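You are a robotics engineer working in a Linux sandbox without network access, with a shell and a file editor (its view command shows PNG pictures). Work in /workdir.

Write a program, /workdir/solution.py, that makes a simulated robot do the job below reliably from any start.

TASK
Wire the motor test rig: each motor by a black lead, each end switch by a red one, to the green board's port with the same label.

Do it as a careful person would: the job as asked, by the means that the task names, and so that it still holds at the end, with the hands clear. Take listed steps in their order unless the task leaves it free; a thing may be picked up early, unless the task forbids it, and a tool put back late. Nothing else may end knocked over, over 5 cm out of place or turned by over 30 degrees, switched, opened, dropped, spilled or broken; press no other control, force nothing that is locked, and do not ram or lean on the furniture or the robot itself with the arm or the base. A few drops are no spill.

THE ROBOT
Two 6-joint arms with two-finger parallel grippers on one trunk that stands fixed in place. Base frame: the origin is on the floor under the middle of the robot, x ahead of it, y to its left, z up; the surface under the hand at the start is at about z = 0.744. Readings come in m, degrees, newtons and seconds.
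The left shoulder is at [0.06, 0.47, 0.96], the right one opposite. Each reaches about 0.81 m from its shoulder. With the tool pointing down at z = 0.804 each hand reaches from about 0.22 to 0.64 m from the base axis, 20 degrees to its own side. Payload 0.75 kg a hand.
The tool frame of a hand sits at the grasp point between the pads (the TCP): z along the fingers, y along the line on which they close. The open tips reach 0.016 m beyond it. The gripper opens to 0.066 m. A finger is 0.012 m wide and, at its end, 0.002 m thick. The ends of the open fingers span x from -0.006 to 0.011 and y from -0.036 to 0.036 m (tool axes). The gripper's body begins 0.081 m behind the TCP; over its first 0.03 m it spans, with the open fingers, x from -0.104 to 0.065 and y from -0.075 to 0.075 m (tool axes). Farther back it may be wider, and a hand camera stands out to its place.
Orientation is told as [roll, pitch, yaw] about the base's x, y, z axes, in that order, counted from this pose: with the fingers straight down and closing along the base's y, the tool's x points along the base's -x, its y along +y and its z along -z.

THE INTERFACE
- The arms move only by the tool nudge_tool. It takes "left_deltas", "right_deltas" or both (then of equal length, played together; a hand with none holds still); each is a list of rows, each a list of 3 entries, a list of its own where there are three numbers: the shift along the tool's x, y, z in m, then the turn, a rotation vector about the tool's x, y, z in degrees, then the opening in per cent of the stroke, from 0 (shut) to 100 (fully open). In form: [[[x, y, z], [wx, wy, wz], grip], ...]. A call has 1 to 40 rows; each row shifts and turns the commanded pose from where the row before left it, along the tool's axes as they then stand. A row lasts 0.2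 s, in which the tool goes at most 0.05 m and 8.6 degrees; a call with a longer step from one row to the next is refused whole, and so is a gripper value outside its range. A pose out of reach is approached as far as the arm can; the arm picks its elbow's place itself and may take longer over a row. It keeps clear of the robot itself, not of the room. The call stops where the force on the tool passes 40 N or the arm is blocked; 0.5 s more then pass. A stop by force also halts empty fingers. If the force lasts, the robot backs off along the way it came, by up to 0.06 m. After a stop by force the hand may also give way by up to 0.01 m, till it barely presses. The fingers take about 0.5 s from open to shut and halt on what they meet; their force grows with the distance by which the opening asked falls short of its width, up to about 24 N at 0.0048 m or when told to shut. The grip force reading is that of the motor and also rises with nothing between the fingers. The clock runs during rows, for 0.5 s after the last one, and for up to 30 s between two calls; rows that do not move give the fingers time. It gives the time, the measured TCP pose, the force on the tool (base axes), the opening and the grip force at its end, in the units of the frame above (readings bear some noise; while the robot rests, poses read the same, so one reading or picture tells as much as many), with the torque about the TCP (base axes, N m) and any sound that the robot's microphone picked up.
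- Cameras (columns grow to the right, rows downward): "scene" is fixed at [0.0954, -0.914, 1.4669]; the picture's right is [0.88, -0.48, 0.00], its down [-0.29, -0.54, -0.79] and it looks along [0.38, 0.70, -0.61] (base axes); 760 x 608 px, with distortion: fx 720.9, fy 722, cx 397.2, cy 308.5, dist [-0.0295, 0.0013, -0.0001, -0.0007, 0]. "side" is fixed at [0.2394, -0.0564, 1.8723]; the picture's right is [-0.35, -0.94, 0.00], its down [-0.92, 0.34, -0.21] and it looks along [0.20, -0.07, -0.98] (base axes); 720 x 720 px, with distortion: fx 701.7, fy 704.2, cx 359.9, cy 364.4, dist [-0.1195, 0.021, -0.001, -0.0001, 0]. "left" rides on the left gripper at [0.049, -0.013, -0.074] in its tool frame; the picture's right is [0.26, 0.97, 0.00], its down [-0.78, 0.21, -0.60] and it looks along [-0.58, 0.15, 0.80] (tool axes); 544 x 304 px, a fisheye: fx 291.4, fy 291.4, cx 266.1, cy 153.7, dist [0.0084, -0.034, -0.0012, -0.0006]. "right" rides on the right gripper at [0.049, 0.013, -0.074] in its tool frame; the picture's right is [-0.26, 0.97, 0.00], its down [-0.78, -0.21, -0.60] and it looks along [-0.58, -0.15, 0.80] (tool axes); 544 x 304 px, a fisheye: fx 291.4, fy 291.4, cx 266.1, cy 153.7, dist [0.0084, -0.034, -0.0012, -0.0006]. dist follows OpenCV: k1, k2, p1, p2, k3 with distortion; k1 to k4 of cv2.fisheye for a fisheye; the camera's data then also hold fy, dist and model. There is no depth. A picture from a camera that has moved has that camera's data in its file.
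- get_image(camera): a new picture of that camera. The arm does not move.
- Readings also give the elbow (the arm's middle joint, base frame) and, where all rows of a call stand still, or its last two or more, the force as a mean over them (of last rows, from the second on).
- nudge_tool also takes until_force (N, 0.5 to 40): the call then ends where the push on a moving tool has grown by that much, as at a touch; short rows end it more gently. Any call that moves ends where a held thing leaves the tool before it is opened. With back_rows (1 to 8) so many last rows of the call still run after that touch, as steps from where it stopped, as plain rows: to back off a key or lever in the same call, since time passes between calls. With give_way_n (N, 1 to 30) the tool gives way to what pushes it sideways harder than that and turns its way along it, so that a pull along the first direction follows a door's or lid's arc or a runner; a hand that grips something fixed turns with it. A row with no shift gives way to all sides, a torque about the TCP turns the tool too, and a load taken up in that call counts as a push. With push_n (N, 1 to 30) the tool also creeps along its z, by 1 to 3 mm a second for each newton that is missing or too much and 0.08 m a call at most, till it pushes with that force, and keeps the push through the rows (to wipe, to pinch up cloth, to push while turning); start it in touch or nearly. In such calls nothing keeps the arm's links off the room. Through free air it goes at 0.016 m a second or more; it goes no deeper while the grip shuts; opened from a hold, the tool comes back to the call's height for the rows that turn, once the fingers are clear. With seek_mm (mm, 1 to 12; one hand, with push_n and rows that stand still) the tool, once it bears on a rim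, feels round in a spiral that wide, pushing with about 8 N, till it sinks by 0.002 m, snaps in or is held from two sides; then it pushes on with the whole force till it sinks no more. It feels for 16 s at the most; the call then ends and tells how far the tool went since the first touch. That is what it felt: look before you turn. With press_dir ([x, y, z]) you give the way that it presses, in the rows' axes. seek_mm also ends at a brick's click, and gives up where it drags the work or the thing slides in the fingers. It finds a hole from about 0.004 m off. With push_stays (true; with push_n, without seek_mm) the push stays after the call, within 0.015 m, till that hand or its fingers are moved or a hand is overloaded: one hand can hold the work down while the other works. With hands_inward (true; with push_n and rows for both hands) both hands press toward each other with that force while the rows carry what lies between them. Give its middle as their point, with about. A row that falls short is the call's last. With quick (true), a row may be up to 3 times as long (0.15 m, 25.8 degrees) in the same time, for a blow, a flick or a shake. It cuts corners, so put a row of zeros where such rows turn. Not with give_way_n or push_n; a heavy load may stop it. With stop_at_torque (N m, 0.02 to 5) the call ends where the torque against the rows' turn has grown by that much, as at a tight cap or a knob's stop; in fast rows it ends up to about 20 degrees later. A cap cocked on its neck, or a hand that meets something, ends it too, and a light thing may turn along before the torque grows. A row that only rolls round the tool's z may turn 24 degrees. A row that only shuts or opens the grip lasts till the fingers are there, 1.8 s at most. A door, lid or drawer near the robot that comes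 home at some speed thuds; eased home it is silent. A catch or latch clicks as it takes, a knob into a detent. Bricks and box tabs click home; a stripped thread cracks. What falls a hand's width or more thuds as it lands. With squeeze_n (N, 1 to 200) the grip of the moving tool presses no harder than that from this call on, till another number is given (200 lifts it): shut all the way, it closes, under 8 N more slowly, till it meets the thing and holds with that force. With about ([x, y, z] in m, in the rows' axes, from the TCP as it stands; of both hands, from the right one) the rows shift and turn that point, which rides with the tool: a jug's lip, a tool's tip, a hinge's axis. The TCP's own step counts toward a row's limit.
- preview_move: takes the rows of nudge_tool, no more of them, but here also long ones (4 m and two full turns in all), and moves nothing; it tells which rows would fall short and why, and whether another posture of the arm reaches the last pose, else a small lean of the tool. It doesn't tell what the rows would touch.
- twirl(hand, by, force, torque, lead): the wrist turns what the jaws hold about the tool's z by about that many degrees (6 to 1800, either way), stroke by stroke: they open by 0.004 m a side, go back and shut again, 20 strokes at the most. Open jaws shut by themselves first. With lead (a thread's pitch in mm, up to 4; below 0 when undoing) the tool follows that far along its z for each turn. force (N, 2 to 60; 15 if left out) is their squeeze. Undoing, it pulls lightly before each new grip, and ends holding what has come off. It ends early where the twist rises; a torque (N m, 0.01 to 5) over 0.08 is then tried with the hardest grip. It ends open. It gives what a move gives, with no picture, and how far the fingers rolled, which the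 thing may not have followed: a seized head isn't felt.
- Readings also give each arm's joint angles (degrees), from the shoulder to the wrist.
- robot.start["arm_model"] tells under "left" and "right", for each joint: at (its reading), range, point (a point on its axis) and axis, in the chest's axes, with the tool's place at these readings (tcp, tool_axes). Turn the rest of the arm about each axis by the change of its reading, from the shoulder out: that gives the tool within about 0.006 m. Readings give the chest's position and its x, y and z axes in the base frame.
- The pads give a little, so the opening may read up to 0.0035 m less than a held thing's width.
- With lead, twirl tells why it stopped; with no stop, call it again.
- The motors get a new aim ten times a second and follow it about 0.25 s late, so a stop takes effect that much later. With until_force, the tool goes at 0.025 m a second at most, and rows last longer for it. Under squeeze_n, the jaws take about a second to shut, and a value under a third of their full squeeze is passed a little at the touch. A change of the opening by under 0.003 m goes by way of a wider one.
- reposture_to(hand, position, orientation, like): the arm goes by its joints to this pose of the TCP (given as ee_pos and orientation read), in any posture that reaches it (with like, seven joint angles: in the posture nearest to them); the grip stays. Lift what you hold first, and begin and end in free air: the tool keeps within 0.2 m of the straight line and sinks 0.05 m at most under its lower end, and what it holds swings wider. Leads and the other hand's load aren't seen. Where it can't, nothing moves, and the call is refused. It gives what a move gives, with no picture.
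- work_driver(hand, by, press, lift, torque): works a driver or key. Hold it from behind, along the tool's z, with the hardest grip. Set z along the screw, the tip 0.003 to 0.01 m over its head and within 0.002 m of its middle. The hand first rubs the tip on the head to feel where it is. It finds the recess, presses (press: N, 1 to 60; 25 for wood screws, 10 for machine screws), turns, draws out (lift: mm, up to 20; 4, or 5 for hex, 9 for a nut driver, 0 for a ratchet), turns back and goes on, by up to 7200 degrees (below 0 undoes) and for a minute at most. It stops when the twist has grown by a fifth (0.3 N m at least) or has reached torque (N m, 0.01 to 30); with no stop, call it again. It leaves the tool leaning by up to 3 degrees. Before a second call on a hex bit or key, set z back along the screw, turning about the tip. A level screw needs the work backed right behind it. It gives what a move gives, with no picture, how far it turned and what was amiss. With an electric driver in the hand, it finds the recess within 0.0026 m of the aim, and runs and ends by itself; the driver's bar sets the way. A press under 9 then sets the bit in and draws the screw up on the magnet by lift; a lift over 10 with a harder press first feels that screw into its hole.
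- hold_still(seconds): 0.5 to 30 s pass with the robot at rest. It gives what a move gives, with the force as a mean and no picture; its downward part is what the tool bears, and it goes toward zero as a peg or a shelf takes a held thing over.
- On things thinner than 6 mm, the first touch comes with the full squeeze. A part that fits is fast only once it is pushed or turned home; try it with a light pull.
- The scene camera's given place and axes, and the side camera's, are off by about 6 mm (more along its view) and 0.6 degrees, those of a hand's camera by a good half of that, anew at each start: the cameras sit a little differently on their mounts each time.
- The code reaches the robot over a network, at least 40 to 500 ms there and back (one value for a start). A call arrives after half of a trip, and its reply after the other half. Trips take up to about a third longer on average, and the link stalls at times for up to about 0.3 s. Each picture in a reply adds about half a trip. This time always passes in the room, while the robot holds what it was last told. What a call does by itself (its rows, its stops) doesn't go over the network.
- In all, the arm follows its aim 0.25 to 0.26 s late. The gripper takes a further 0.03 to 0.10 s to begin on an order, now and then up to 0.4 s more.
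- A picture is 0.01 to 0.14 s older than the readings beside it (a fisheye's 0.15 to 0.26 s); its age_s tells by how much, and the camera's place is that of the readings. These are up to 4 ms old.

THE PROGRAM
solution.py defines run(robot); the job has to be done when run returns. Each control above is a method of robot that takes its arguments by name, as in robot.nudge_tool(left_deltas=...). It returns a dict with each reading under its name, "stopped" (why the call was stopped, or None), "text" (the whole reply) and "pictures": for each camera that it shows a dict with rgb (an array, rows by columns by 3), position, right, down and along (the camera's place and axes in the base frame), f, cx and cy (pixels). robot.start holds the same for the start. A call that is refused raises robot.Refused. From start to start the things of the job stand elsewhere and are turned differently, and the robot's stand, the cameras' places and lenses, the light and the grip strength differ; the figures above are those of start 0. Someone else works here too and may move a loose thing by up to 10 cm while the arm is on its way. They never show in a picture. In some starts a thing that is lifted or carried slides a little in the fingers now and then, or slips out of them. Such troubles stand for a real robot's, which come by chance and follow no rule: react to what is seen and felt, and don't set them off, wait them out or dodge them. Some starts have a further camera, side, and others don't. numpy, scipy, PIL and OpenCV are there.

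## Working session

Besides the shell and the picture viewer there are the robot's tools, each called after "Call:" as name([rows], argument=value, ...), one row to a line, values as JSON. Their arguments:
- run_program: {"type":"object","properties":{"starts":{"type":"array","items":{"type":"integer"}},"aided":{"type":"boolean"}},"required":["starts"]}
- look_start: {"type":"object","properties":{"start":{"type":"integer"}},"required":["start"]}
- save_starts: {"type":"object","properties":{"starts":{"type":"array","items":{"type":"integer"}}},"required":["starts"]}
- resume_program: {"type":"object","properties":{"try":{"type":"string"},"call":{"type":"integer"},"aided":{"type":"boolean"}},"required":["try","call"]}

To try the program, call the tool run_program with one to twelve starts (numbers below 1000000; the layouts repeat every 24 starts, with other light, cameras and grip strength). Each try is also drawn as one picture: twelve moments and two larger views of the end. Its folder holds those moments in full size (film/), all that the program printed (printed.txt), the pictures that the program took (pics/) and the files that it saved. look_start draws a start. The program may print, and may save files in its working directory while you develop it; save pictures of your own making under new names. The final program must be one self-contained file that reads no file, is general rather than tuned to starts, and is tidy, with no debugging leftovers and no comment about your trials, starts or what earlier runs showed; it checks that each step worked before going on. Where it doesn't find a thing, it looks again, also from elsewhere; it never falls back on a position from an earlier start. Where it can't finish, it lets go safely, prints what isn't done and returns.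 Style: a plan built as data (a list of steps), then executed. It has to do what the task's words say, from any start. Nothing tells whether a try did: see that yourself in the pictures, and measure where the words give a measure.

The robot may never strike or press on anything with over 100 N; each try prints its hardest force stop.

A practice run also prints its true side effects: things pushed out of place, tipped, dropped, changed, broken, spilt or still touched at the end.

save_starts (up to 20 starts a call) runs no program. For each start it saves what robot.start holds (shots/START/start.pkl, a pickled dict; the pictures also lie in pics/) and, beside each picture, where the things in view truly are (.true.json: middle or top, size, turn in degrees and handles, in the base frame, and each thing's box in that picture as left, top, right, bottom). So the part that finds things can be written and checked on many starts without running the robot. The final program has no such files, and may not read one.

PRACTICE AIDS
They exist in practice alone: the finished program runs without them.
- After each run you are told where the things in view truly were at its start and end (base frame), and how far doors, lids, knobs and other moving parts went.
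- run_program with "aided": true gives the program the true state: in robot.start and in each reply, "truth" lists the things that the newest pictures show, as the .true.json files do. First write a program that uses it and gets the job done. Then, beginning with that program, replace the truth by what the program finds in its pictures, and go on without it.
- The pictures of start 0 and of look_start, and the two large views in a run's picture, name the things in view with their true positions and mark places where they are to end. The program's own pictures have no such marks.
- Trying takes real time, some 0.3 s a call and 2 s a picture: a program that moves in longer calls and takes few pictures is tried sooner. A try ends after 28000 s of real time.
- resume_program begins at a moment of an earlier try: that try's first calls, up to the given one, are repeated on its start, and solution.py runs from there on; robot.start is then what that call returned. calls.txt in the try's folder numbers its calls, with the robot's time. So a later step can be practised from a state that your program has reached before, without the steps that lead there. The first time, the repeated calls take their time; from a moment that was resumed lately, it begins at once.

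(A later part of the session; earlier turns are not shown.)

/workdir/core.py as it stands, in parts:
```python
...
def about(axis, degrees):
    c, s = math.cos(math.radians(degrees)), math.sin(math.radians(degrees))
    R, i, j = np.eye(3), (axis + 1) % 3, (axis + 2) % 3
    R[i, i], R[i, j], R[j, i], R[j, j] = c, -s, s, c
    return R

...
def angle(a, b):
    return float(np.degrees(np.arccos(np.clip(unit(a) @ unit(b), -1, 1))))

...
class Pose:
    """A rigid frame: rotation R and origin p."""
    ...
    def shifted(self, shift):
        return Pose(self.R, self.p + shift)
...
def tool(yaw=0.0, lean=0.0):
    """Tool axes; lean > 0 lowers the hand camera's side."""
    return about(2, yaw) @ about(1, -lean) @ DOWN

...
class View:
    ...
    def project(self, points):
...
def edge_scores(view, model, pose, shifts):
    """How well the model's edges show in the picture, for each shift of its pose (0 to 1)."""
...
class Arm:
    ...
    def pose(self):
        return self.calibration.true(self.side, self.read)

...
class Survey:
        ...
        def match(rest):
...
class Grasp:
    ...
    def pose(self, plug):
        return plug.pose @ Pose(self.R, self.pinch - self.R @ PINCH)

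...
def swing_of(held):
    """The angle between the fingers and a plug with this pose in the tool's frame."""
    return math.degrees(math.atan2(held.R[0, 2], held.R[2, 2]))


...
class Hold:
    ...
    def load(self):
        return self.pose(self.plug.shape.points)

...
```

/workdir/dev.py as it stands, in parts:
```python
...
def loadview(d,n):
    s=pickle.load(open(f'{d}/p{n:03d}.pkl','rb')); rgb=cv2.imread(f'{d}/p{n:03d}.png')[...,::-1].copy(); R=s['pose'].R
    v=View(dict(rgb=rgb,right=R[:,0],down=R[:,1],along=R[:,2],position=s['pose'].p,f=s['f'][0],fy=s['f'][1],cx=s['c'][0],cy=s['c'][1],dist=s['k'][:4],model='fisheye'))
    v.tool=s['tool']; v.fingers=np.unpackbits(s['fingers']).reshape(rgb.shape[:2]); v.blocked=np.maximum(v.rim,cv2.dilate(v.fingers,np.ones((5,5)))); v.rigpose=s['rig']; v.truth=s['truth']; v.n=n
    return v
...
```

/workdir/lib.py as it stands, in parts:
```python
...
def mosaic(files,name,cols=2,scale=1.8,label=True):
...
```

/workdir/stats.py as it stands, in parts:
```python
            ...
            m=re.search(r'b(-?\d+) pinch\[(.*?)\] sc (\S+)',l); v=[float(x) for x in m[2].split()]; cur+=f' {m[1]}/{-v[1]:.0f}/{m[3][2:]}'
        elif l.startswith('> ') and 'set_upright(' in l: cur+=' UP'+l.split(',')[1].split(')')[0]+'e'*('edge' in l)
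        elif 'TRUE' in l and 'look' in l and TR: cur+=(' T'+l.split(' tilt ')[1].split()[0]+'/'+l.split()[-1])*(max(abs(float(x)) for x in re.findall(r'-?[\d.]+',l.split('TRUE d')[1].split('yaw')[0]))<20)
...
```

View /workdir/v/held.png

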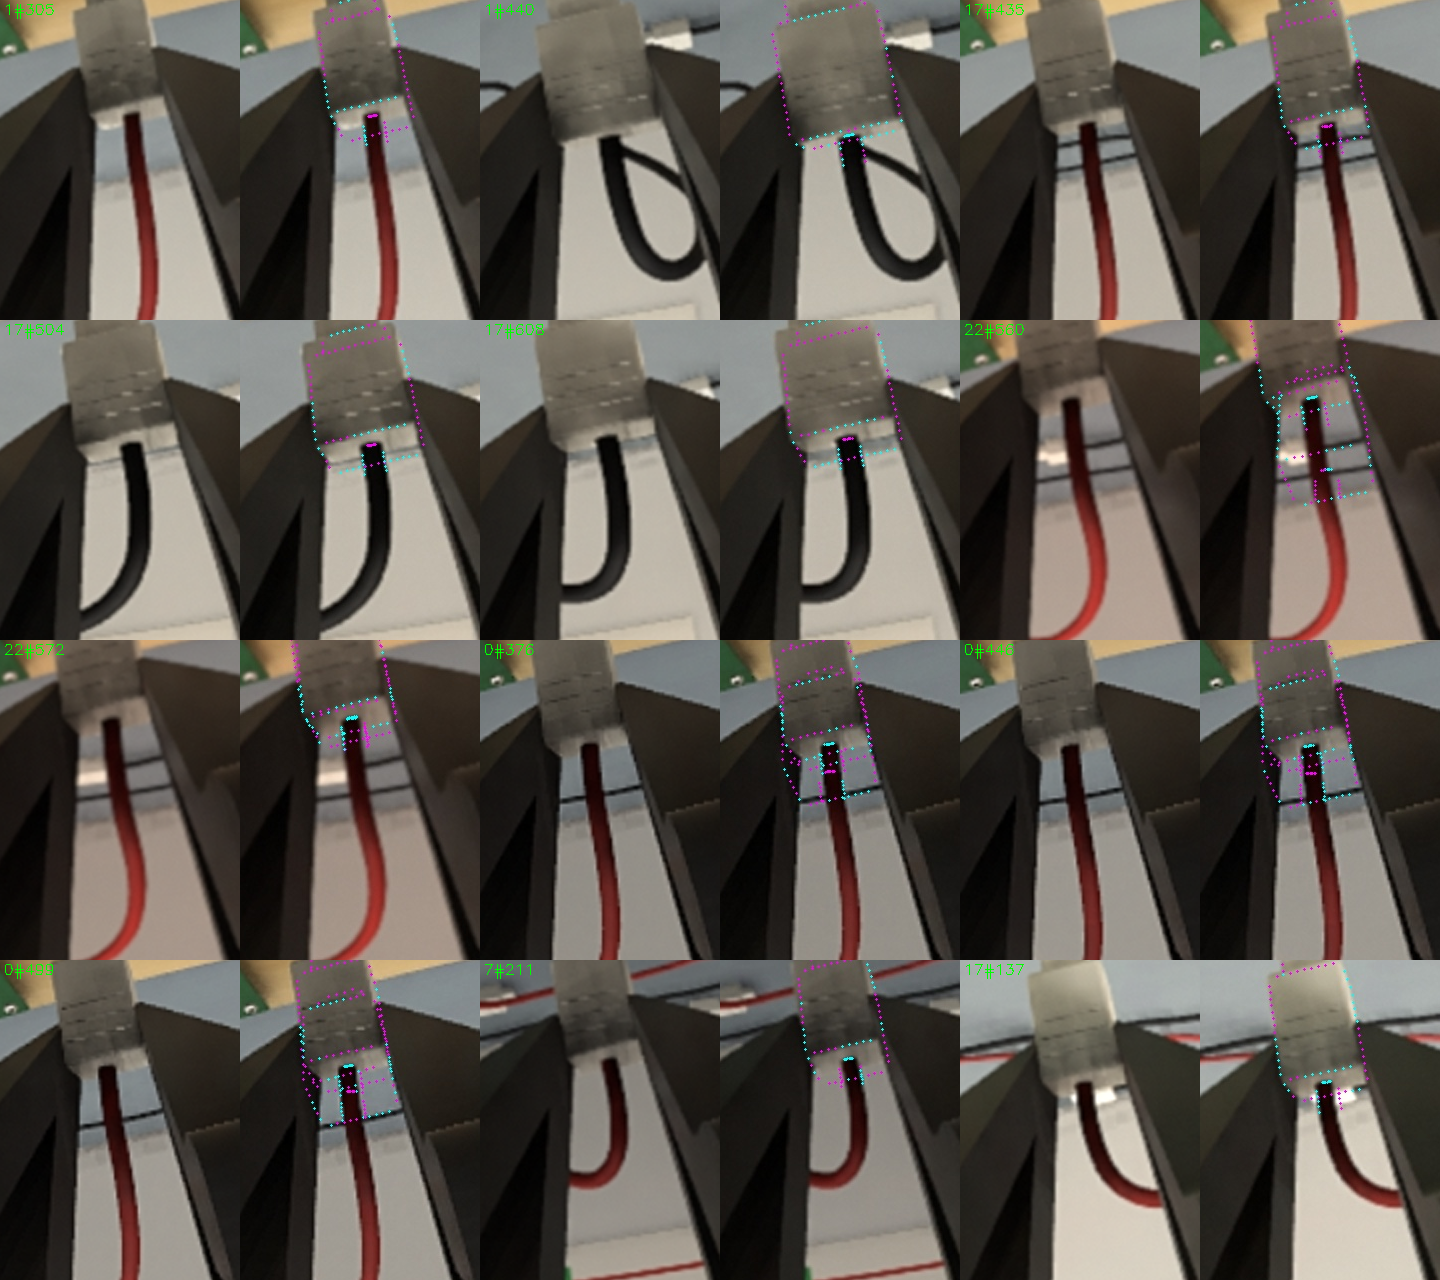

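```bash
cd /workdir; for d in runs/021_start0 runs/021_start5 runs/020_start0 runs/024_start17 runs/025_start0 runs/027_start0 runs/019_start12; do echo $d $(ls -d ${d%_*}_* | wc -l) $(grep -o '#[0-9]* [a-z_]*(.*real=[0-9]*' $d/log.txt | sed -E 's/ .*t=([0-9]+) real=/ t\1 r/' | sed -n '2p;5p;8p' | tr '\n' ' '); done; python3 - <<'E'
import os,glob,re
d='runs/027_start0'
print(open(d+'/calls.txt').read()[:600])
E
```

```text
runs/021_start0 12 #88 t215 r280 #257 t571 r826
runs/021_start5 12
runs/020_start0 6 #88 t202 r271 #271 t574 r853 #417 t893 r1368
runs/024_start17 6 #67 t159 r210 #184 t406 r591 #335 t706 r1100
runs/025_start0 6 #82 t219 r278 #206 t559 r665
runs/027_start0 6 #70 t191 r215 #214 t544 r727 #453 t1000 r1294
runs/019_start12 9
1 1.6 s reposture_to
2 7.0 s nudge_tool
3 7.9 s reposture_to
4 12.0 s nudge_tool
5 17.2 s nudge_tool
6 17.4 s get_image
7 21.7 s nudge_tool
8 21.9 s get_image
9 28.3 s nudge_tool
10 28.5 s get_image
11 34.2 s nudge_tool
12 37.5 s nudge_tool
13 37.6 s get_image
14 42.0 s nudge_tool
15 42.1 s get_image
16 50.1 s nudge_tool
17 50.3 s get_image
18 54.4 s nudge_tool
19 54.6 s get_image
20 59.2 s nudge_tool
21 59.4 s get_image
22 63.0 s nudge_tool
23 63.2 s get_image
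24 65.7 s nudge_tool
25 65.8 s get_image
26 69.2 s nudge_tool
27 69.4 s get_image
28 71.7 s nudge_tool
29 76.7 s nudge_tool
30 76.8 s grep: runs/021_start5/log.txt: No such file or directory
```

```bash
cd /workdir; python3 - <<'E'
from lib import *
d='runs/027_start14/'
mosaic([d+f's{n:03d}.jpg' for n in (39,150,189,240,279,404,471,500)],'a',cols=2,scale=0.8)
E
grep links runs/027_start14/log.txt
```

```text
   links [(10, 5), (11, 4), (6, 0), (7, 2), (8, 1), (9, 3)]
    job.wanted=[]; job.execute(plan or wiring_plan(job.links))
```

View /workdir/v/a.png

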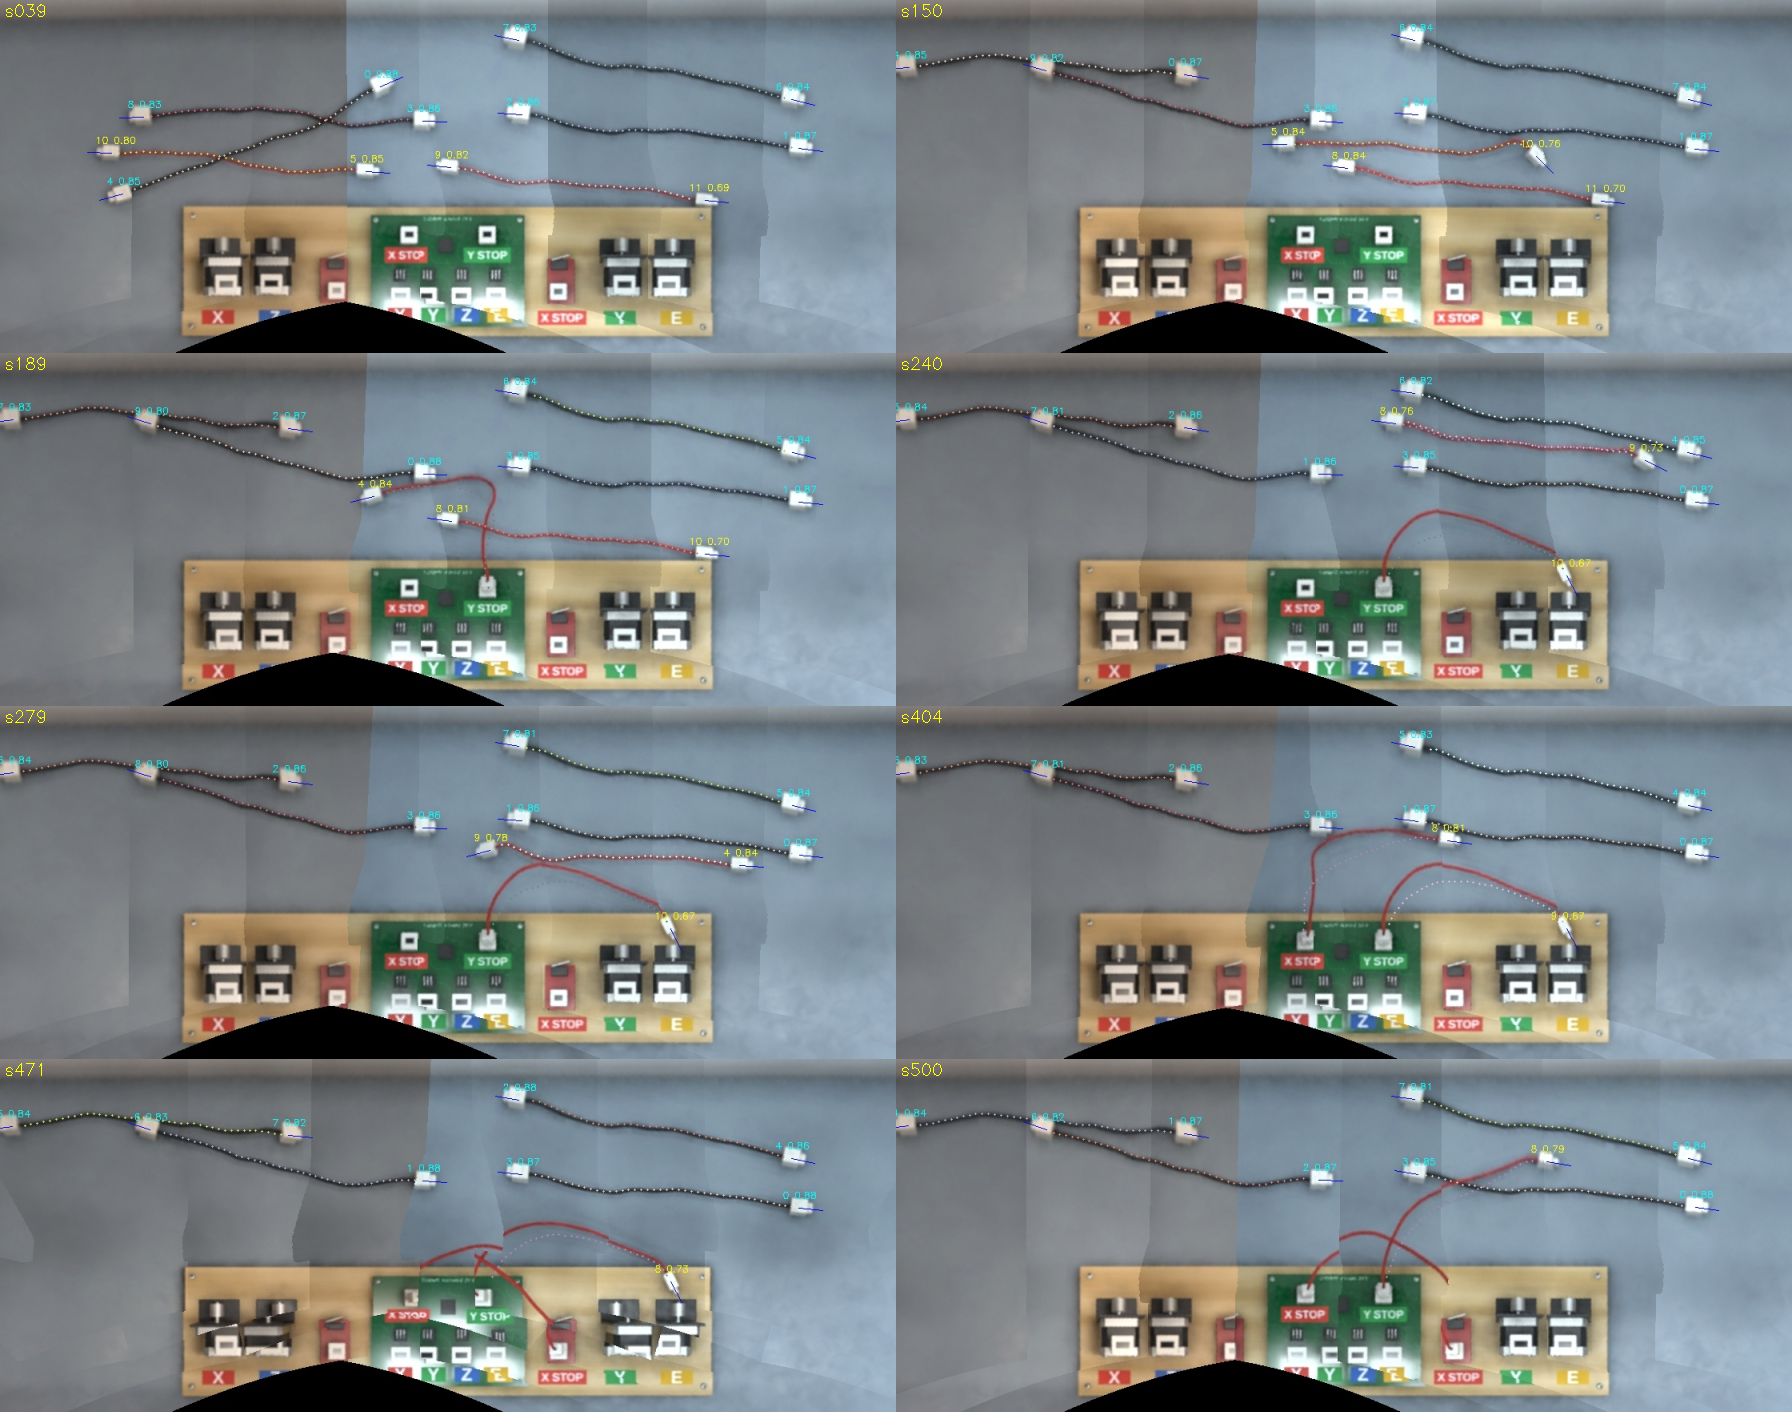

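```bash
cd /workdir; cat > t15.py <<'E'
# dataset of held views with truth
import sys,re,glob,pickle; from core import *; import dev
np.set_printoptions(precision=1,suppress=True,linewidth=220,sign=' ',floatmode='fixed')
out=[]
for d in sorted(glob.glob(f'runs/{sys.argv[1]}_start*')):
    L=open(d+'/log.txt').read().split('\n')
    # offset from seated plugs
    offs=[]
    for f in sorted(glob.glob(d+'/p*.pkl'))[::5]:
        s=pickle.load(open(f,'rb'))
        for t in s['truth'] or []:
            if 'plug' in t['name'] and t['tilt']<9:
                e=np.array(t['centre'])-s['rig'](PORTS+[0,0,0.0062]); i=np.linalg.norm(e,axis=1).argmin()
                if np.linalg.norm(e[i])<0.006: offs.append(np.r_[i,e[i]*1000])
    offs=np.array(offs); off=np.median(offs[:,1:],0)/1000; print(d,'off',off*1000,{int(i):np.median(offs[offs[:,0]==i,1:],0) for i in set(offs[:,0])})
    stage=None
    for k,l in enumerate(L):
        if l.startswith('> '):
            m=re.search(r'(\w+)\((.*)',l); stage=m[1]
            if stage=='advance': port=int(m[2].split(')')[0]); hist=[]
            if stage=='pick': wide=m[2][0]=='B'
        if l.startswith('   grasp'): stage='grasp'
        m=re.match(r'\s+#(\d+) look (\w) (\S+).*TRUE d\[(.*?)\] yaw (\S+) tilt (\S+) mine tilt (\d+)',l)
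        if m and max(abs(float(x)) for x in m[4].split())<15:
            n=int(m[1]); s=pickle.load(open(f'{d}/p{n:03d}.pkl','rb')); tool_=s['tool']
            t=min([t for t in s['truth'] if 'plug' in t['name']],key=lambda t:np.linalg.norm(np.array(t['centre'])-tool_(PINCH)))
            c=tool_.inv(np.array(t['centre'])-off)
            cands=[b for b in np.arange(-10,130,0.5)]; tl=np.array([angle(tool_.R@about(1,b)[:,2],-UP) for b in cands]); b0=cands[tl.argmin()]
            bs=[b for b,x in zip(cands,tl) if b>=b0]; b=min(bs,key=lambda b:abs(angle(tool_.R@about(1,b)[:,2],-UP)-t['tilt']))
            P=Pose(about(1,b),c+about(1,b)@[0,0,0.0062])
            nxt=L[k+1] if 'held#' in L[k+1] else ''
            print(f"  P{port} {'B' if wide else 'r'} {stage[:6]:6s} #{n} rig={m[3]:4s} true b{b:.0f} ({b0:.0f}) pinch{P.inv(PINCH)*1000} tip{(P([0,0,NOSE])-PINCH)[::2]*1000}",nxt[12:].replace('pinch',''))
            out.append(dict(d=d,n=n,port=port,wide=wide,stage=stage,rig=m[3]!='None',pose=P,b0=b0,fit=nxt))
pickle.dump(out,open(f'held{sys.argv[1]}.pkl','wb'))
E
python3 t15.py 027 > v/t15.txt; grep -c . v/t15.txt; grep off v/t15.txt | cut -c1-330; awk '/start0/,/start1 /' v/t15.txt | cut -c1-170 | head -60
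```

```text
260
runs/027_start0 off [-0.3  2.5  1.2] {0: array([ 0.0,  2.4,  1.2]), 1: array([-0.8,  2.4,  0.2]), 2: array([ 0.3,  2.4,  1.2]), 5: array([-0.7,  2.7,  1.2]), 6: array([-1.8,  2.5,  1.0]), 7: array([-0.5,  1.5,  1.0]), 8: array([ 1.2,  2.5,  1.0]), 10: array([-0.3,  2.5,  2.0])}
runs/027_start1 off [ 1.7  1.7  1.0] {10: array([ 1.7,  1.7,  1.0])}
runs/027_start14 off [ 0.2  4.0  0.2] {5: array([ 0.2,  4.0,  0.2])}
runs/027_start17 off [ 2.0 -0.0  1.2] {1: array([ 1.4, -0.0,  0.2]), 2: array([ 2.3, -0.0,  1.2]), 5: array([ 2.0, -0.1,  1.2]), 6: array([ 2.2, -0.2,  1.0]), 7: array([ 1.8, -1.0,  1.0]), 8: array([ 1.0, -0.0,  1.0]), 10: array([ 2.6, -0.0,  2.0])}
runs/027_start22 off [ 4.7  0.6  1.2] {10: array([ 3.4,  0.5,  0.0]), 5: array([ 4.7,  0.6,  1.2])}
runs/027_start7 off [-1.9  0.1  1.0] {1: array([-1.0,  0.1,  0.2]), 2: array([-1.9,  0.1,  0.2]), 5: array([-1.9,  0.3,  0.2]), 6: array([-2.1,  0.2,  1.0]), 7: array([-2.7, -0.8,  1.0]), 8: array([-1.0,  0.1,  1.0]), 10: array([-2.6, -0.9,  1.0])}
runs/027_start0 off [-0.3  2.5  1.2] {0: array([ 0.0,  2.4,  1.2]), 1: array([-0.8,  2.4,  0.2]), 2: array([ 0.3,  2.4,  1.2]), 5: array([-0.7,  2.7,  1.2]), 6: array([-1
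  P5 r plug_i #172 rig=29   true b81 (-9) pinch[ 27.5  14.1  93.5] tip[-89.4  13.6] b79 [ -4.1 -14.5] sc 0.75  (guess b81 [ -3.  -15.2])
  P5 r plug_i #174 rig=143  true b54 (10) pinch[ 37.3   1.4 -16.7] tip[-2.5 44.3] b81 [ -4.5 -15.1] sc 0.67  (guess b79 [ -4.1 -14.5])
  P5 r set_up #178 rig=46   true b49 (38) pinch[-55.2   2.0  21.7] tip[ 25.3 -51.1] 
  P5 r set_up #189 rig=58   true b48 (38) pinch[ 37.7  -4.0 -45.3] tip[ 13.8  63.2] b48 [ -0.8 -11.3] sc 0.48  (guess b38 [ -2.7 -12.1])
  P5 r set_up #193 rig=75   true b42 (38) pinch[-38.0   2.3  22.1] tip[ 18.3 -36.4] 
  P5 r set_up #203 rig=76   true b40 (38) pinch[ 15.9  -2.0 -51.8] tip[ 25.8  55.5] b42 [ -0.5 -10.9] sc 0.45  (guess b38 [ -0.2 -10.8])
  P5 r press_ #206 rig=102  true b44 (40) pinch[  0.5  -0.6 -25.7] tip[ 22.6  24.1] 
  P10 r plug_i #359 rig=37   true b64 (-10) pinch[  18.4 -120.5   24.1] tip[-23.2   9.0] b62 [ -1.9 -16.1] sc 0.77  (guess b63 [ -1.1 -14.7])
  P10 r plug_i #361 rig=415  true b35 (10) pinch[ 33.1  -0.7 -45.7] tip[  3.3  62.4] b63 [ -2.9 -15.8] sc 0.66  (guess b62 [ -1.9 -16.1])
  P10 r set_up #365 rig=201  true b45 (38) pinch[-46.7   2.7  15.6] tip[ 27.1 -38.9] 
  P10 r set_up #376 rig=391  true b53 (38) pinch[ 20.3  -1.8 -50.2] tip[ 33.7  50.8] b30 [ -0.6 -13.4] sc 0.39  (guess b38 [ -0.9 -14.8])
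  P10 r press_ #379 rig=278  true b40 (30) pinch[-25.5   1.5  15.9] tip[ 14.2 -22.9] 
  P10 r press_ #387 rig=410  true b48 (38) pinch[ 45.9  -1.6 -40.5] tip[  4.8  66.1] b50 [ -3.4 -14.2] sc 0.42  (guess b30 [ -0.6 -13.4])
  P10 r set_up #391 rig=199  true b47 (38) pinch[-45.4  -1.5  13.1] tip[ 26.7 -37.1] 
  P10 r set_up #403 rig=383  true b46 (38) pinch[ 37.6  -0.1 -44.3] tip[ 11.6  62.8] b49 [ -2.3 -14.3] sc 0.38  (guess b38 [ -2.8 -13.6])
  P10 r set_up #407 rig=218  true b45 (38) pinch[-41.8  -0.9  16.1] tip[ 23.3 -35.7] 
  P10 r set_up #417 rig=389  true b45 (38) pinch[ 37.3  -1.1 -47.4] tip[ 12.3  65.1] b46 [ -2.2 -14.2] sc 0.40  (guess b38 [ -1.7 -13.8])
  P10 r set_up #421 rig=222  true b45 (38) pinch[-40.7   0.8  17.7] tip[ 21.4 -36.2] 
  P10 r set_up #432 rig=375  true b45 (38) pinch[ 35.4  -1.3 -49.7] tip[ 15.3  65.3] b47 [ -2.3 -14.2] sc 0.42  (guess b38 [ -1.8 -13.8])
  P10 r set_up #436 rig=213  true b43 (38) pinch[-38.8   2.8  17.0] tip[ 21.8 -33.5] 
  P10 r set_up #446 rig=380  true b128 (38) pinch[ 85.2 -65.3 147.9] tip[-58.3 153.7] b29 [  0.1 -13.6] sc 0.41  (guess b38 [ -1.8 -13.8])
  P10 r plug_i #482 rig=59   true b64 (-10) pinch[  32.7 -113.6   35.0] tip[-39.2  17.2] b63 [ -1.9 -16.1] sc 0.73  (guess b63 [ -0.2 -14.3])
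  P10 r plug_i #484 rig=395  true b36 (10) pinch[ 35.3   3.5 -45.1] tip[  2.3  63.1] b65 [ -0.7 -16.1] sc 0.67  (guess b63 [ -1.9 -16.1])
  P10 r set_up #488 rig=191  true b44 (38) pinch[-48.0   1.7  16.6] tip[ 28.1 -40.1] 
  P10 r set_up #499 rig=396  true b54 (38) pinch[ 22.7  -0.3 -48.2] tip[ 31.2  51.2] b28 [ -0.9 -12.8] sc 0.39  (guess b38 [ -0.8 -14.8])
  P10 r press_ #502 rig=272  true b36 (28) pinch[  1.1  -0.9 -27.1] tip[ 19.3  28.5] 
  P7 B plug_i #535 rig=None true b88 (-2) pinch[ 50.4 -58.4 215.7] tip[-210.4   41.2] b64 [ -1.4 -15.6] sc 0.77  (guess b63 [ -1.8 -15.9])
  P7 B plug_i #537 rig=138  true b35 (10) pinch[ 31.8   3.8 -37.3] tip[-0.4 54.8] b66 [ -1.  -15.7] sc 0.75  (guess b64 [ -1.4 -15.6])
  P7 B set_up #541 rig=51   true b53 (38) pinch[-52.0  -7.1   3.4] tip[ 34.4 -39.2] 
  P7 B set_up #554 rig=94   true b52 (38) pinch[ 40.1   6.0 -37.3] tip[ 11.0  58.9] b49 [ -2.3 -14. ] sc 0.50  (guess b38 [ -0.3 -14.2])
  P7 B set_up #558 rig=73   true b52 (38) pinch[-42.7  -5.7   4.0] tip[ 28.9 -31.7] 
  P7 B set_up #569 rig=90   true b50 (38) pinch[ 33.9   7.8 -37.2] tip[ 12.2  54.6] b47 [ -1.  -14.1] sc 0.49  (guess b38 [ -1.8 -13.5])
  P7 B set_up #573 rig=76   true b49 (38) pinch[-40.5  -5.7   6.8] tip[ 27.0 -30.3] 
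  P7 B set_up #586 rig=94   true b46 (38) pinch[ 16.1   5.0 -46.6] tip[ 27.6  49.1] b43 [ -1.8 -13.7] sc 0.50  (guess b38 [ -0.5 -13.7])
  P7 B press_ #589 rig=99   true b48 (40) pinch[ -0.6   1.8 -26.6] tip[ 25.8  22.0] 
  P2 B plug_i #623 rig=None true b56 (-10) pinch[  30.5  168.3   20.8] tip[-28.1  18.0] b56 [ -1.5 -15.7] sc 0.76  (guess b58 [ -0.4 -13.5])
  P2 B plug_i #625 rig=468  true b31 (10) pinch[ 91.3  -2.6 -75.4] tip[-35.7 117.9] b57 [ -1.5 -15.6] sc 0.73  (guess b56 [ -1.5 -15.7])
  P2 B set_up #629 rig=157  true b38 (36) pinch[ 23.9  27.7 -27.6] tip[  2.6  42.2] 
  P2 B set_up #640 rig=315  true b40 (36) pinch[ 46.3  -4.6 -99.6] tip[  34.3  111.4] b39 [ -1.8 -13.8] sc 0.51  (guess b36 [ -0.5 -14.7])
  P2 B press_ #643 rig=291  true b44 (38) pinch[  1.2  -1.4 -31.2] tip[ 25.6  28.7] 
  P8 B plug_i #677 rig=None true b52 (-10) pinch[  12.5   43.9 -143.8] tip[ 112.3  101.9] b64 [ -1.5 -16.3] sc 0.78  (guess b63 [ -0.6 -16.5])
  P8 B plug_i #679 rig=170  true b39 (10) pinch[ 35.4  -3.0 -34.7] tip[-1.1 54.9] b65 [ -1.5 -16.2] sc 0.66  (guess b64 [ -1.5 -16.3])
  P8 B set_up #683 rig=79   true b36 (34) pinch[-49.4   1.9  23.4] tip[ 30.2 -42.3] 
  P8 B set_up #692 rig=143  true b37 (34) pinch[ 20.5  -1.5 -53.7] tip[ 20.3  61.0] b32 [ -0.2 -14. ] sc 0.46  (guess b34 [ -0.1 -14.8])
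  P8 B press_ #695 rig=119  true b40 (32) pinch[  4.0  -0.1 -29.8] tip[ 21.1  30.8] 
  P1 B plug_i #728 rig=None true b-10 (-10) pinch[49.2 84.5 -9.1] tip[-51.3   7.6] b71 [ -0.9 -17.6] sc 0.76  (guess b68 [ -0.8 -15.2])
  P1 B plug_i #730 rig=457  true b40 (10) pinch[100.6  -3.1 -60.5] tip[-32.5 116.9] b70 [ -1.4 -17.5] sc 0.76  (guess b71 [ -0.9 -17.6])
  P1 B set_up #734 rig=150  true b43 (38) pinch[-49.0  42.1 -32.4] tip[62.9 -4.4] 
  P1 B set_up #745 rig=310  true b39 (38) pinch[  41.1   -3.3 -102.9] tip[  37.4  111.5] b44 [ -0.1 -15.9] sc 0.50  (guess b38 [  0.4 -15.8])
  P1 B press_ #748 rig=288  true b40 (40) pinch[ -2.8  -1.4 -31.7] tip[ 27.5  27.8] 
  P6 B plug_i #817 rig=None true b42 (-10) pinch[  29.4  219.3  171.5] tip[-132.6 -101.2] b65 [ -1.6 -16.2] sc 0.79  (guess b63 [ -1.4 -16.1])
  P6 B plug_i #819 rig=86   true b37 (10) pinch[ 32.5  -1.2 -44.9] tip[  5.5  61.2] b68 [ -0.5 -16.4] sc 0.77  (guess b65 [ -1.6 -16.2])
  P6 B set_up #823 rig=31   true b42 (38) pinch[-46.0  -4.3  15.7] tip[ 28.2 -37.3] 
  P6 B set_up #835 rig=53   true b40 (38) pinch[ 13.8   5.1 -49.6] tip[ 26.0  52.5] b45 [ -1.6 -14.5] sc 0.46  (guess b38 [ -0.4 -14.8])
  P6 B press_ #838 rig=48   true b42 (40) pinch[ -5.2   2.0 -29.4] tip[ 28.4  23.8] 
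  P0 B plug_i #874 rig=None true b-10 (-10) pinch[ -75.8 -166.9  -21.2] tip[ 69.7  41.2] b73 [ -0.9 -16.3] sc 0.71  (guess b74 [  0.  -15.5])
  P0 B plug_i #876 rig=431  true b49 (10) pinch[108.6   1.1 -46.1] tip[-31.0 117.0] b75 [ -1.  -16.3] sc 0.76  (guess b73 [ -0.9 -16.3])
  P0 B set_up #880 rig=137  true b36 (36) pinch[-53.7  39.5 -27.6] tip[63.9 -3.3] 
  P0 B set_up #893 rig=343  true b40 (36) pinch[ 48.0 -10.1 -97.4] tip[  31.5  110.8] b42 [  0.3 -14. ] sc 0.51  (guess b36 [  0.5 -14.2])
```

```bash
cd /workdir; python3 - <<'E'
s=open('t15.py').read()
s=s.replace("tool_=s['tool']\n","tool_=s['tool']; s['truth']=pickle.load(open(max(f for f in glob.glob(d+'/p*.pkl') if f<f'{d}/p{n:03d}.pkl'),'rb'))['truth']\n")
s=s.replace("print(d,'off',off*1000,{int(i):np.median(offs[offs[:,0]==i,1:],0) for i in set(offs[:,0])})","print(d,'off',off*1000); off[2]=0.001")
open('t15.py','w').write(s)
E
python3 t15.py 027 > v/t15.txt; grep -v 'rig=None' v/t15.txt | sed -E 's/rig=[0-9]+ +//; s/ +/ /g; s/\[ /[/g; s/\(guess/(/; s/true //; s/pinch//' | awk '/start0/,/start14/' | cut -c1-170 | head -90
```

```text
runs/027_start0 off [-0.3 2.5 1.2]
 P5 r plug_i #172 b82 (-9) [-2.9 -0.3 -13.7] tip[21.2 0.1] b79 [-4.1 -14.5] sc 0.75 ( b81 [-3. -15.2])
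 P5 r plug_i #174 b83 (10) [-2.5 0.0 -15.4] tip[22.8 0.3] b81 [-4.5 -15.1] sc 0.67 ( b79 [-4.1 -14.5])
 P5 r set_up #178 b82 (38) [-2.9 -0.7 -16.0] tip[23.5 0.3] 
 P5 r set_up #189 b49 (38) [-1.5 0.2 -12.5] tip[15.9 11.8] b48 [-0.8 -11.3] sc 0.48 ( b38 [-2.7 -12.1])
 P5 r set_up #193 b48 (38) [-0.9 -0.9 -12.4] tip[15.2 12.5] 
 P5 r set_up #203 b42 (38) [-0.3 0.3 -12.2] tip[13.3 14.3] b42 [-0.5 -10.9] sc 0.45 ( b38 [-0.2 -10.8])
 P5 r press_ #206 b42 (40) [-0.7 -0.6 -12.6] tip[13.8 14.3] 
 P10 r plug_i #359 b62 (-10) [-1.5 0.4 -16.4] tip[21.7 9.6] b62 [-1.9 -16.1] sc 0.77 ( b63 [-1.1 -14.7])
 P10 r plug_i #361 b62 (10) [-1.7 -0.2 -15.7] tip[21.2 9.3] b63 [-2.9 -15.8] sc 0.66 ( b62 [-1.9 -16.1])
 P10 r set_up #365 b63 (38) [-3.0 -0.7 -17.9] tip[23.8 8.7] 
 P10 r set_up #376 b45 (38) [-2.5 0.0 -16.2] tip[18.3 14.8] b30 [-0.6 -13.4] sc 0.39 ( b38 [-0.9 -14.8])
 P10 r press_ #379 b44 (30) [-2.0 -0.5 -15.6] tip[17.5 15.0] 
 P10 r press_ #387 b48 (38) [-2.2 -0.1 -15.4] tip[18.4 13.5] b50 [-3.4 -14.2] sc 0.42 ( b30 [-0.6 -13.4])
 P10 r set_up #391 b48 (38) [-2.3 0.1 -15.5] tip[18.5 13.5] 
 P10 r set_up #403 b46 (38) [-2.2 -0.2 -15.9] tip[18.3 14.3] b49 [-2.3 -14.3] sc 0.38 ( b38 [-2.8 -13.6])
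 P10 r set_up #407 b47 (38) [-2.3 -1.0 -15.2] tip[18.1 13.7] 
 P10 r set_up #417 b45 (38) [-2.0 -0.5 -14.9] tip[17.1 14.2] b46 [-2.2 -14.2] sc 0.40 ( b38 [-1.7 -13.8])
 P10 r set_up #421 b45 (38) [-2.3 -0.5 -15.5] tip[17.8 14.5] 
 P10 r set_up #432 b45 (38) [-2.2 0.5 -14.9] tip[17.2 14.2] b47 [-2.3 -14.2] sc 0.42 ( b38 [-1.8 -13.8])
 P10 r set_up #436 b45 (38) [-2.5 -0.6 -15.9] tip[18.2 14.7] 
 P10 r set_up #446 b43 (38) [-1.9 0.2 -15.0] tip[16.6 15.1] b29 [0.1 -13.6] sc 0.41 ( b38 [-1.8 -13.8])
 P10 r plug_i #482 b63 (-10) [-0.7 1.2 -16.7] tip[21.7 10.2] b63 [-1.9 -16.1] sc 0.73 ( b63 [-0.2 -14.3])
 P10 r plug_i #484 b63 (10) [-0.6 0.2 -17.2] tip[22.2 10.6] b65 [-0.7 -16.1] sc 0.67 ( b63 [-1.9 -16.1])
 P10 r set_up #488 b64 (38) [-2.7 -0.8 -17.5] tip[23.5 8.5] 
 P10 r set_up #499 b44 (38) [-1.6 0.8 -15.8] tip[17.1 15.6] b28 [-0.9 -12.8] sc 0.39 ( b38 [-0.8 -14.8])
 P10 r press_ #502 b44 (28) [-2.2 0.1 -15.8] tip[17.6 15.1] 
 P7 B plug_i #537 b63 (10) [-2.0 0.2 -16.4] tip[22.1 9.0] b66 [-1. -15.7] sc 0.75 ( b64 [-1.4 -15.6])
 P7 B set_up #541 b63 (38) [-3.7 -0.6 -16.8] tip[23.1 7.7] 
 P7 B set_up #554 b52 (38) [-2.9 -0.4 -15.6] tip[19.9 11.6] b49 [-2.3 -14. ] sc 0.50 ( b38 [-0.3 -14.2])
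 P7 B set_up #558 b53 (38) [-3.6 -0.1 -15.8] tip[20.6 11.1] 
 P7 B set_up #569 b51 (38) [-2.4 0.3 -15.7] tip[19.4 12.6] b47 [-1. -14.1] sc 0.49 ( b38 [-1.8 -13.5])
 P7 B set_up #573 b51 (38) [-3.4 0.1 -15.4] tip[19.7 11.7] 
 P7 B set_up #586 b48 (38) [-2.4 0.7 -15.1] tip[18.3 13.2] b43 [-1.8 -13.7] sc 0.50 ( b38 [-0.5 -13.7])
 P7 B press_ #589 b48 (40) [-2.4 0.5 -15.6] tip[18.7 13.4] 
 P2 B plug_i #625 b57 (10) [-1.3 -0.0 -16.5] tip[20.6 11.8] b57 [-1.5 -15.6] sc 0.73 ( b56 [-1.5 -15.7])
 P2 B set_up #629 b57 (36) [-1.4 -0.9 -17.1] tip[21.2 12.2] 
 P2 B set_up #640 b42 (36) [-1.5 0.3 -15.2] tip[16.3 15.6] b39 [-1.8 -13.8] sc 0.51 ( b36 [-0.5 -14.7])
 P2 B press_ #643 b42 (38) [-0.6 -0.3 -15.1] tip[15.6 16.1] 
 P8 B plug_i #679 b64 (10) [-1.2 -0.2 -16.1] tip[21.6 9.2] b65 [-1.5 -16.2] sc 0.66 ( b64 [-1.5 -16.3])
 P8 B set_up #683 b64 (34) [-0.5 -0.0 -16.1] tip[21.1 10.0] 
 P8 B set_up #692 b36 (34) [0.2 0.1 -14.5] tip[12.7 17.8] b32 [-0.2 -14. ] sc 0.46 ( b34 [-0.1 -14.8])
 P8 B press_ #695 b35 (32) [0.1 0.5 -14.9] tip[12.7 18.2] 
 P1 B plug_i #730 b68 (10) [-1.4 0.2 -18.6] tip[24.6 8.2] b70 [-1.4 -17.5] sc 0.76 ( b71 [-0.9 -17.6])
 P1 B set_up #734 b68 (38) [-1.3 -0.8 -18.0] tip[23.9 8.3] 
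 P1 B set_up #745 b39 (38) [-0.7 0.0 -16.6] tip[15.6 18.1] b44 [-0.1 -15.9] sc 0.50 ( b38 [0.4 -15.8])
 P1 B press_ #748 b40 (40) [-1.0 -0.3 -16.5] tip[16.2 17.4] 
 P6 B plug_i #819 b65 (10) [-2.0 0.2 -17.9] tip[23.6 8.8] b68 [-0.5 -16.4] sc 0.77 ( b65 [-1.6 -16.2])
 P6 B set_up #823 b64 (38) [-3.0 0.1 -17.9] tip[24.0 8.1] 
 P6 B set_up #835 b42 (38) [-2.4 0.0 -15.3] tip[16.9 15.2] b45 [-1.6 -14.5] sc 0.46 ( b38 [-0.4 -14.8])
 P6 B press_ #838 b42 (40) [-2.8 -0.2 -15.1] tip[17.1 14.8] 
 P0 B plug_i #876 b74 (10) [-0.1 -0.2 -17.9] tip[24.2 6.9] b75 [-1. -16.3] sc 0.76 ( b73 [-0.9 -16.3])
 P0 B set_up #880 b75 (36) [-1.0 -0.5 -17.6] tip[24.3 5.5] 
 P0 B set_up #893 b42 (36) [0.3 0.9 -15.2] tip[15.0 16.8] b42 [0.3 -14. ] sc 0.51 ( b36 [0.5 -14.2])
 P0 B press_ #896 b42 (38) [0.5 -0.4 -15.3] tip[14.9 17.0] 
 P9 B plug_i #932 b62 (10) [-3.6 -0.5 -14.7] tip[21.2 7.0] b63 [-4. -14.8] sc 0.69 ( b64 [-3.5 -15.1])
 P9 B set_up #936 b63 (22) [-3.4 1.5 -13.5] tip[20.1 6.4] 
 P9 B set_up #947 b24 (22) [-0.1 -0.2 -12.7] tip[8.4 18.2] b24 [-0.6 -12.3] sc 0.50 ( b22 [-1.4 -13.2])
 P9 B press_ #950 b24 (24) [-0.4 0.5 -12.9] tip[8.6 18.3] 
 P9 B press_ #958 b50 (22) [-2.4 -0.5 -10.5] tip[15.1 9.8] b51 [-2.5 -11.1] sc 0.58 ( b24 [-0.6 -12.3])
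 P9 B set_up #962 b49 (22) [-3.1 0.5 -11.4] tip[16.2 9.9] 
 P9 B set_up #972 b28 (22) [-0.1 0.0 -10.1] tip[8.1 15.4] b28 [-0.8 -9.6] sc 0.49 ( b22 [-0.9 -9.9])
 P9 B press_ #975 b28 (24) [0.2 0.9 -10.7] tip[8.3 16.0] 
runs/027_start1 off [1.7 1.7 1.0]
 P5 r plug_i #96 b56 (-10) [-1.0 2.3 -13.5] tip[17.8 10.9] 61 [-0.9 -16.9] sc 0.78 ( b59 [-0.1 -15.6])
 P5 r plug_i #98 b56 (10) [0.7 -0.7 -14.9] tip[18.1 12.8] 55 [-1.3 -16.3] sc 0.73 ( b61 [-0.9 -16.9])
 P5 r set_up #102 b57 (38) [0.9 -1.1 -16.7] tip[19.6 13.9] 
 P5 r set_up #112 b40 (38) [1.7 -1.0 -15.8] tip[13.4 18.9] b40 [-2.3 -14.8] sc 0.46 ( b38 [0.1 -15.6])
 P5 r press_ #115 b40 (40) [1.7 -1.1 -16.1] tip[13.6 19.1] 
 P10 r plug_i #291 b64 (10) [4.1 0.9 -15.8] tip[19.0 13.8] b66 [3. -15.9] sc 0.73 ( b65 [2.2 -15.9])
 P10 r set_up #295 b65 (38) [3.9 -0.0 -16.5] tip[19.9 13.6] 
 P10 r set_up #305 b42 (38) [5.1 -0.0 -16.1] tip[11.9 20.8] b29 [4.6 -15.3] sc 0.45 ( b38 [3.3 -14.4])
 P10 r press_ #308 b42 (29) [4.8 0.3 -15.9] tip[12.0 20.4] 
 P7 B plug_i #376 b72 (-0) [-3.3 -1.0 -13.9] tip[21.2 3.2] b72 [-3.9 -12.6] sc 0.75 ( b81 [-1.1 -12.5])
 P7 B plug_i #378 b72 (10) [-3.1 0.1 -12.7] tip[20.0 3.1] b72 [-2.8 -12.2] sc 0.74 ( b72 [-3.9 -12.6])
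 P7 B set_up #382 b73 (38) [-3.5 -0.6 -13.6] tip[21.0 2.8] 
 P7 B set_up #395 b58 (38) [-1.6 0.4 -11.2] tip[16.6 8.3] b57 [-2.7 -11. ] sc 0.51 ( b38 [-2.5 -10.6])
 P7 B set_up #399 b58 (38) [-2.1 -0.5 -12.2] tip[17.7 8.6] 
 P7 B set_up #410 b52 (38) [-1.9 0.7 -11.1] tip[15.7 9.7] b49 [-3.6 -10.3] sc 0.48 ( b38 [-1.8 -10. ])
 P7 B set_up #414 b53 (38) [-1.0 -0.3 -12.1] tip[16.1 10.8] 
 P7 B set_up #425 b50 (38) [-1.4 0.6 -11.6] tip[15.5 10.9] b50 [-3.2 -10.5] sc 0.46 ( b38 [-3. -9.8])
 P7 B set_up #429 b51 (38) [-0.7 -0.3 -11.8] tip[15.3 11.5] 
 P7 B set_up #440 b50 (38) [-0.9 0.2 -11.0] tip[14.5 11.2] b50 [-3. -10.6] sc 0.42 ( b38 [-2.6 -10. ])
 P7 B set_up #444 b50 (38) [-0.6 0.0 -11.5] tip[14.8 11.6] 
 P7 B set_up #456 b50 (38) [-0.9 0.2 -11.5] tip[14.9 11.5] b50 [-2.9 -10.6] sc 0.43 ( b38 [-2.3 -10. ])
 P7 B set_up #460 b49 (38) [-0.9 -0.1 -11.9] tip[15.1 11.9] 
 P7 B set_up #472 b50 (38) [-1.2 -0.1 -11.1] tip[14.8 11.1] b50 [-2.7 -10.6] sc 0.47 ( b38 [-2.3 -10. ])
runs/027_start14 off [0.2 4.0 0.2]
```

```bash
cd /workdir; cat > t16.py <<'E'
import sys,pickle; from core import *; import dev; from lib import mosaic
D=[e for e in pickle.load(open('held027.pkl','rb')) if e['rig'] and e['fit'] and e['stage']=='set_upright']
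ims=[]
for e in D[::3][:18]:
    v=dev.loadview(e['d'],e['n']); v.blocked=v.rim; sh=SHAPES[e['wide'],False]; b=swing_of(e['pose'])
    steps=np.arange(-0.003,0.0031,0.0004); shifts=np.array([(x,y,z) for x in steps for y in (-0.0004,0,0.0004) for z in steps])@v.tool.R.T
    P=v.tool@Pose(e['pose'].R,e['pose'].p*[1,0,1]); sc=edge_scores(v,sh,P,shifts); P=P.shifted(shifts[sc.argmax()])
    k=5; c=np.round(v.project(P([0,0,-0.008]))).astype(int); im=cv2.resize(v.rgb[c[1]-48:c[1]+48,c[0]-32:c[0]+32],None,fx=k,fy=k,interpolation=cv2.INTER_CUBIC)
    im=np.clip((im/255.)**0.75*255,0,255).astype(np.uint8)
    for u in v.project(P(sh(P.inv(v.pose.p))[:,:3]))[::2]: cv2.circle(im,tuple(np.round((u-c+[32,48]+.5)*k-.5).astype(int)),1,(0,255,0),-1)
    cv2.putText(im,f"{e['d'][14:]}#{e['n']} b{b:.0f} {sc.max():.2f}",(3,14),0,0.5,(255,255,0),1); ims.append(im)
mosaic(ims,'held',cols=6,scale=1)
E
python3 t16.py
```

```text
(no output)
```

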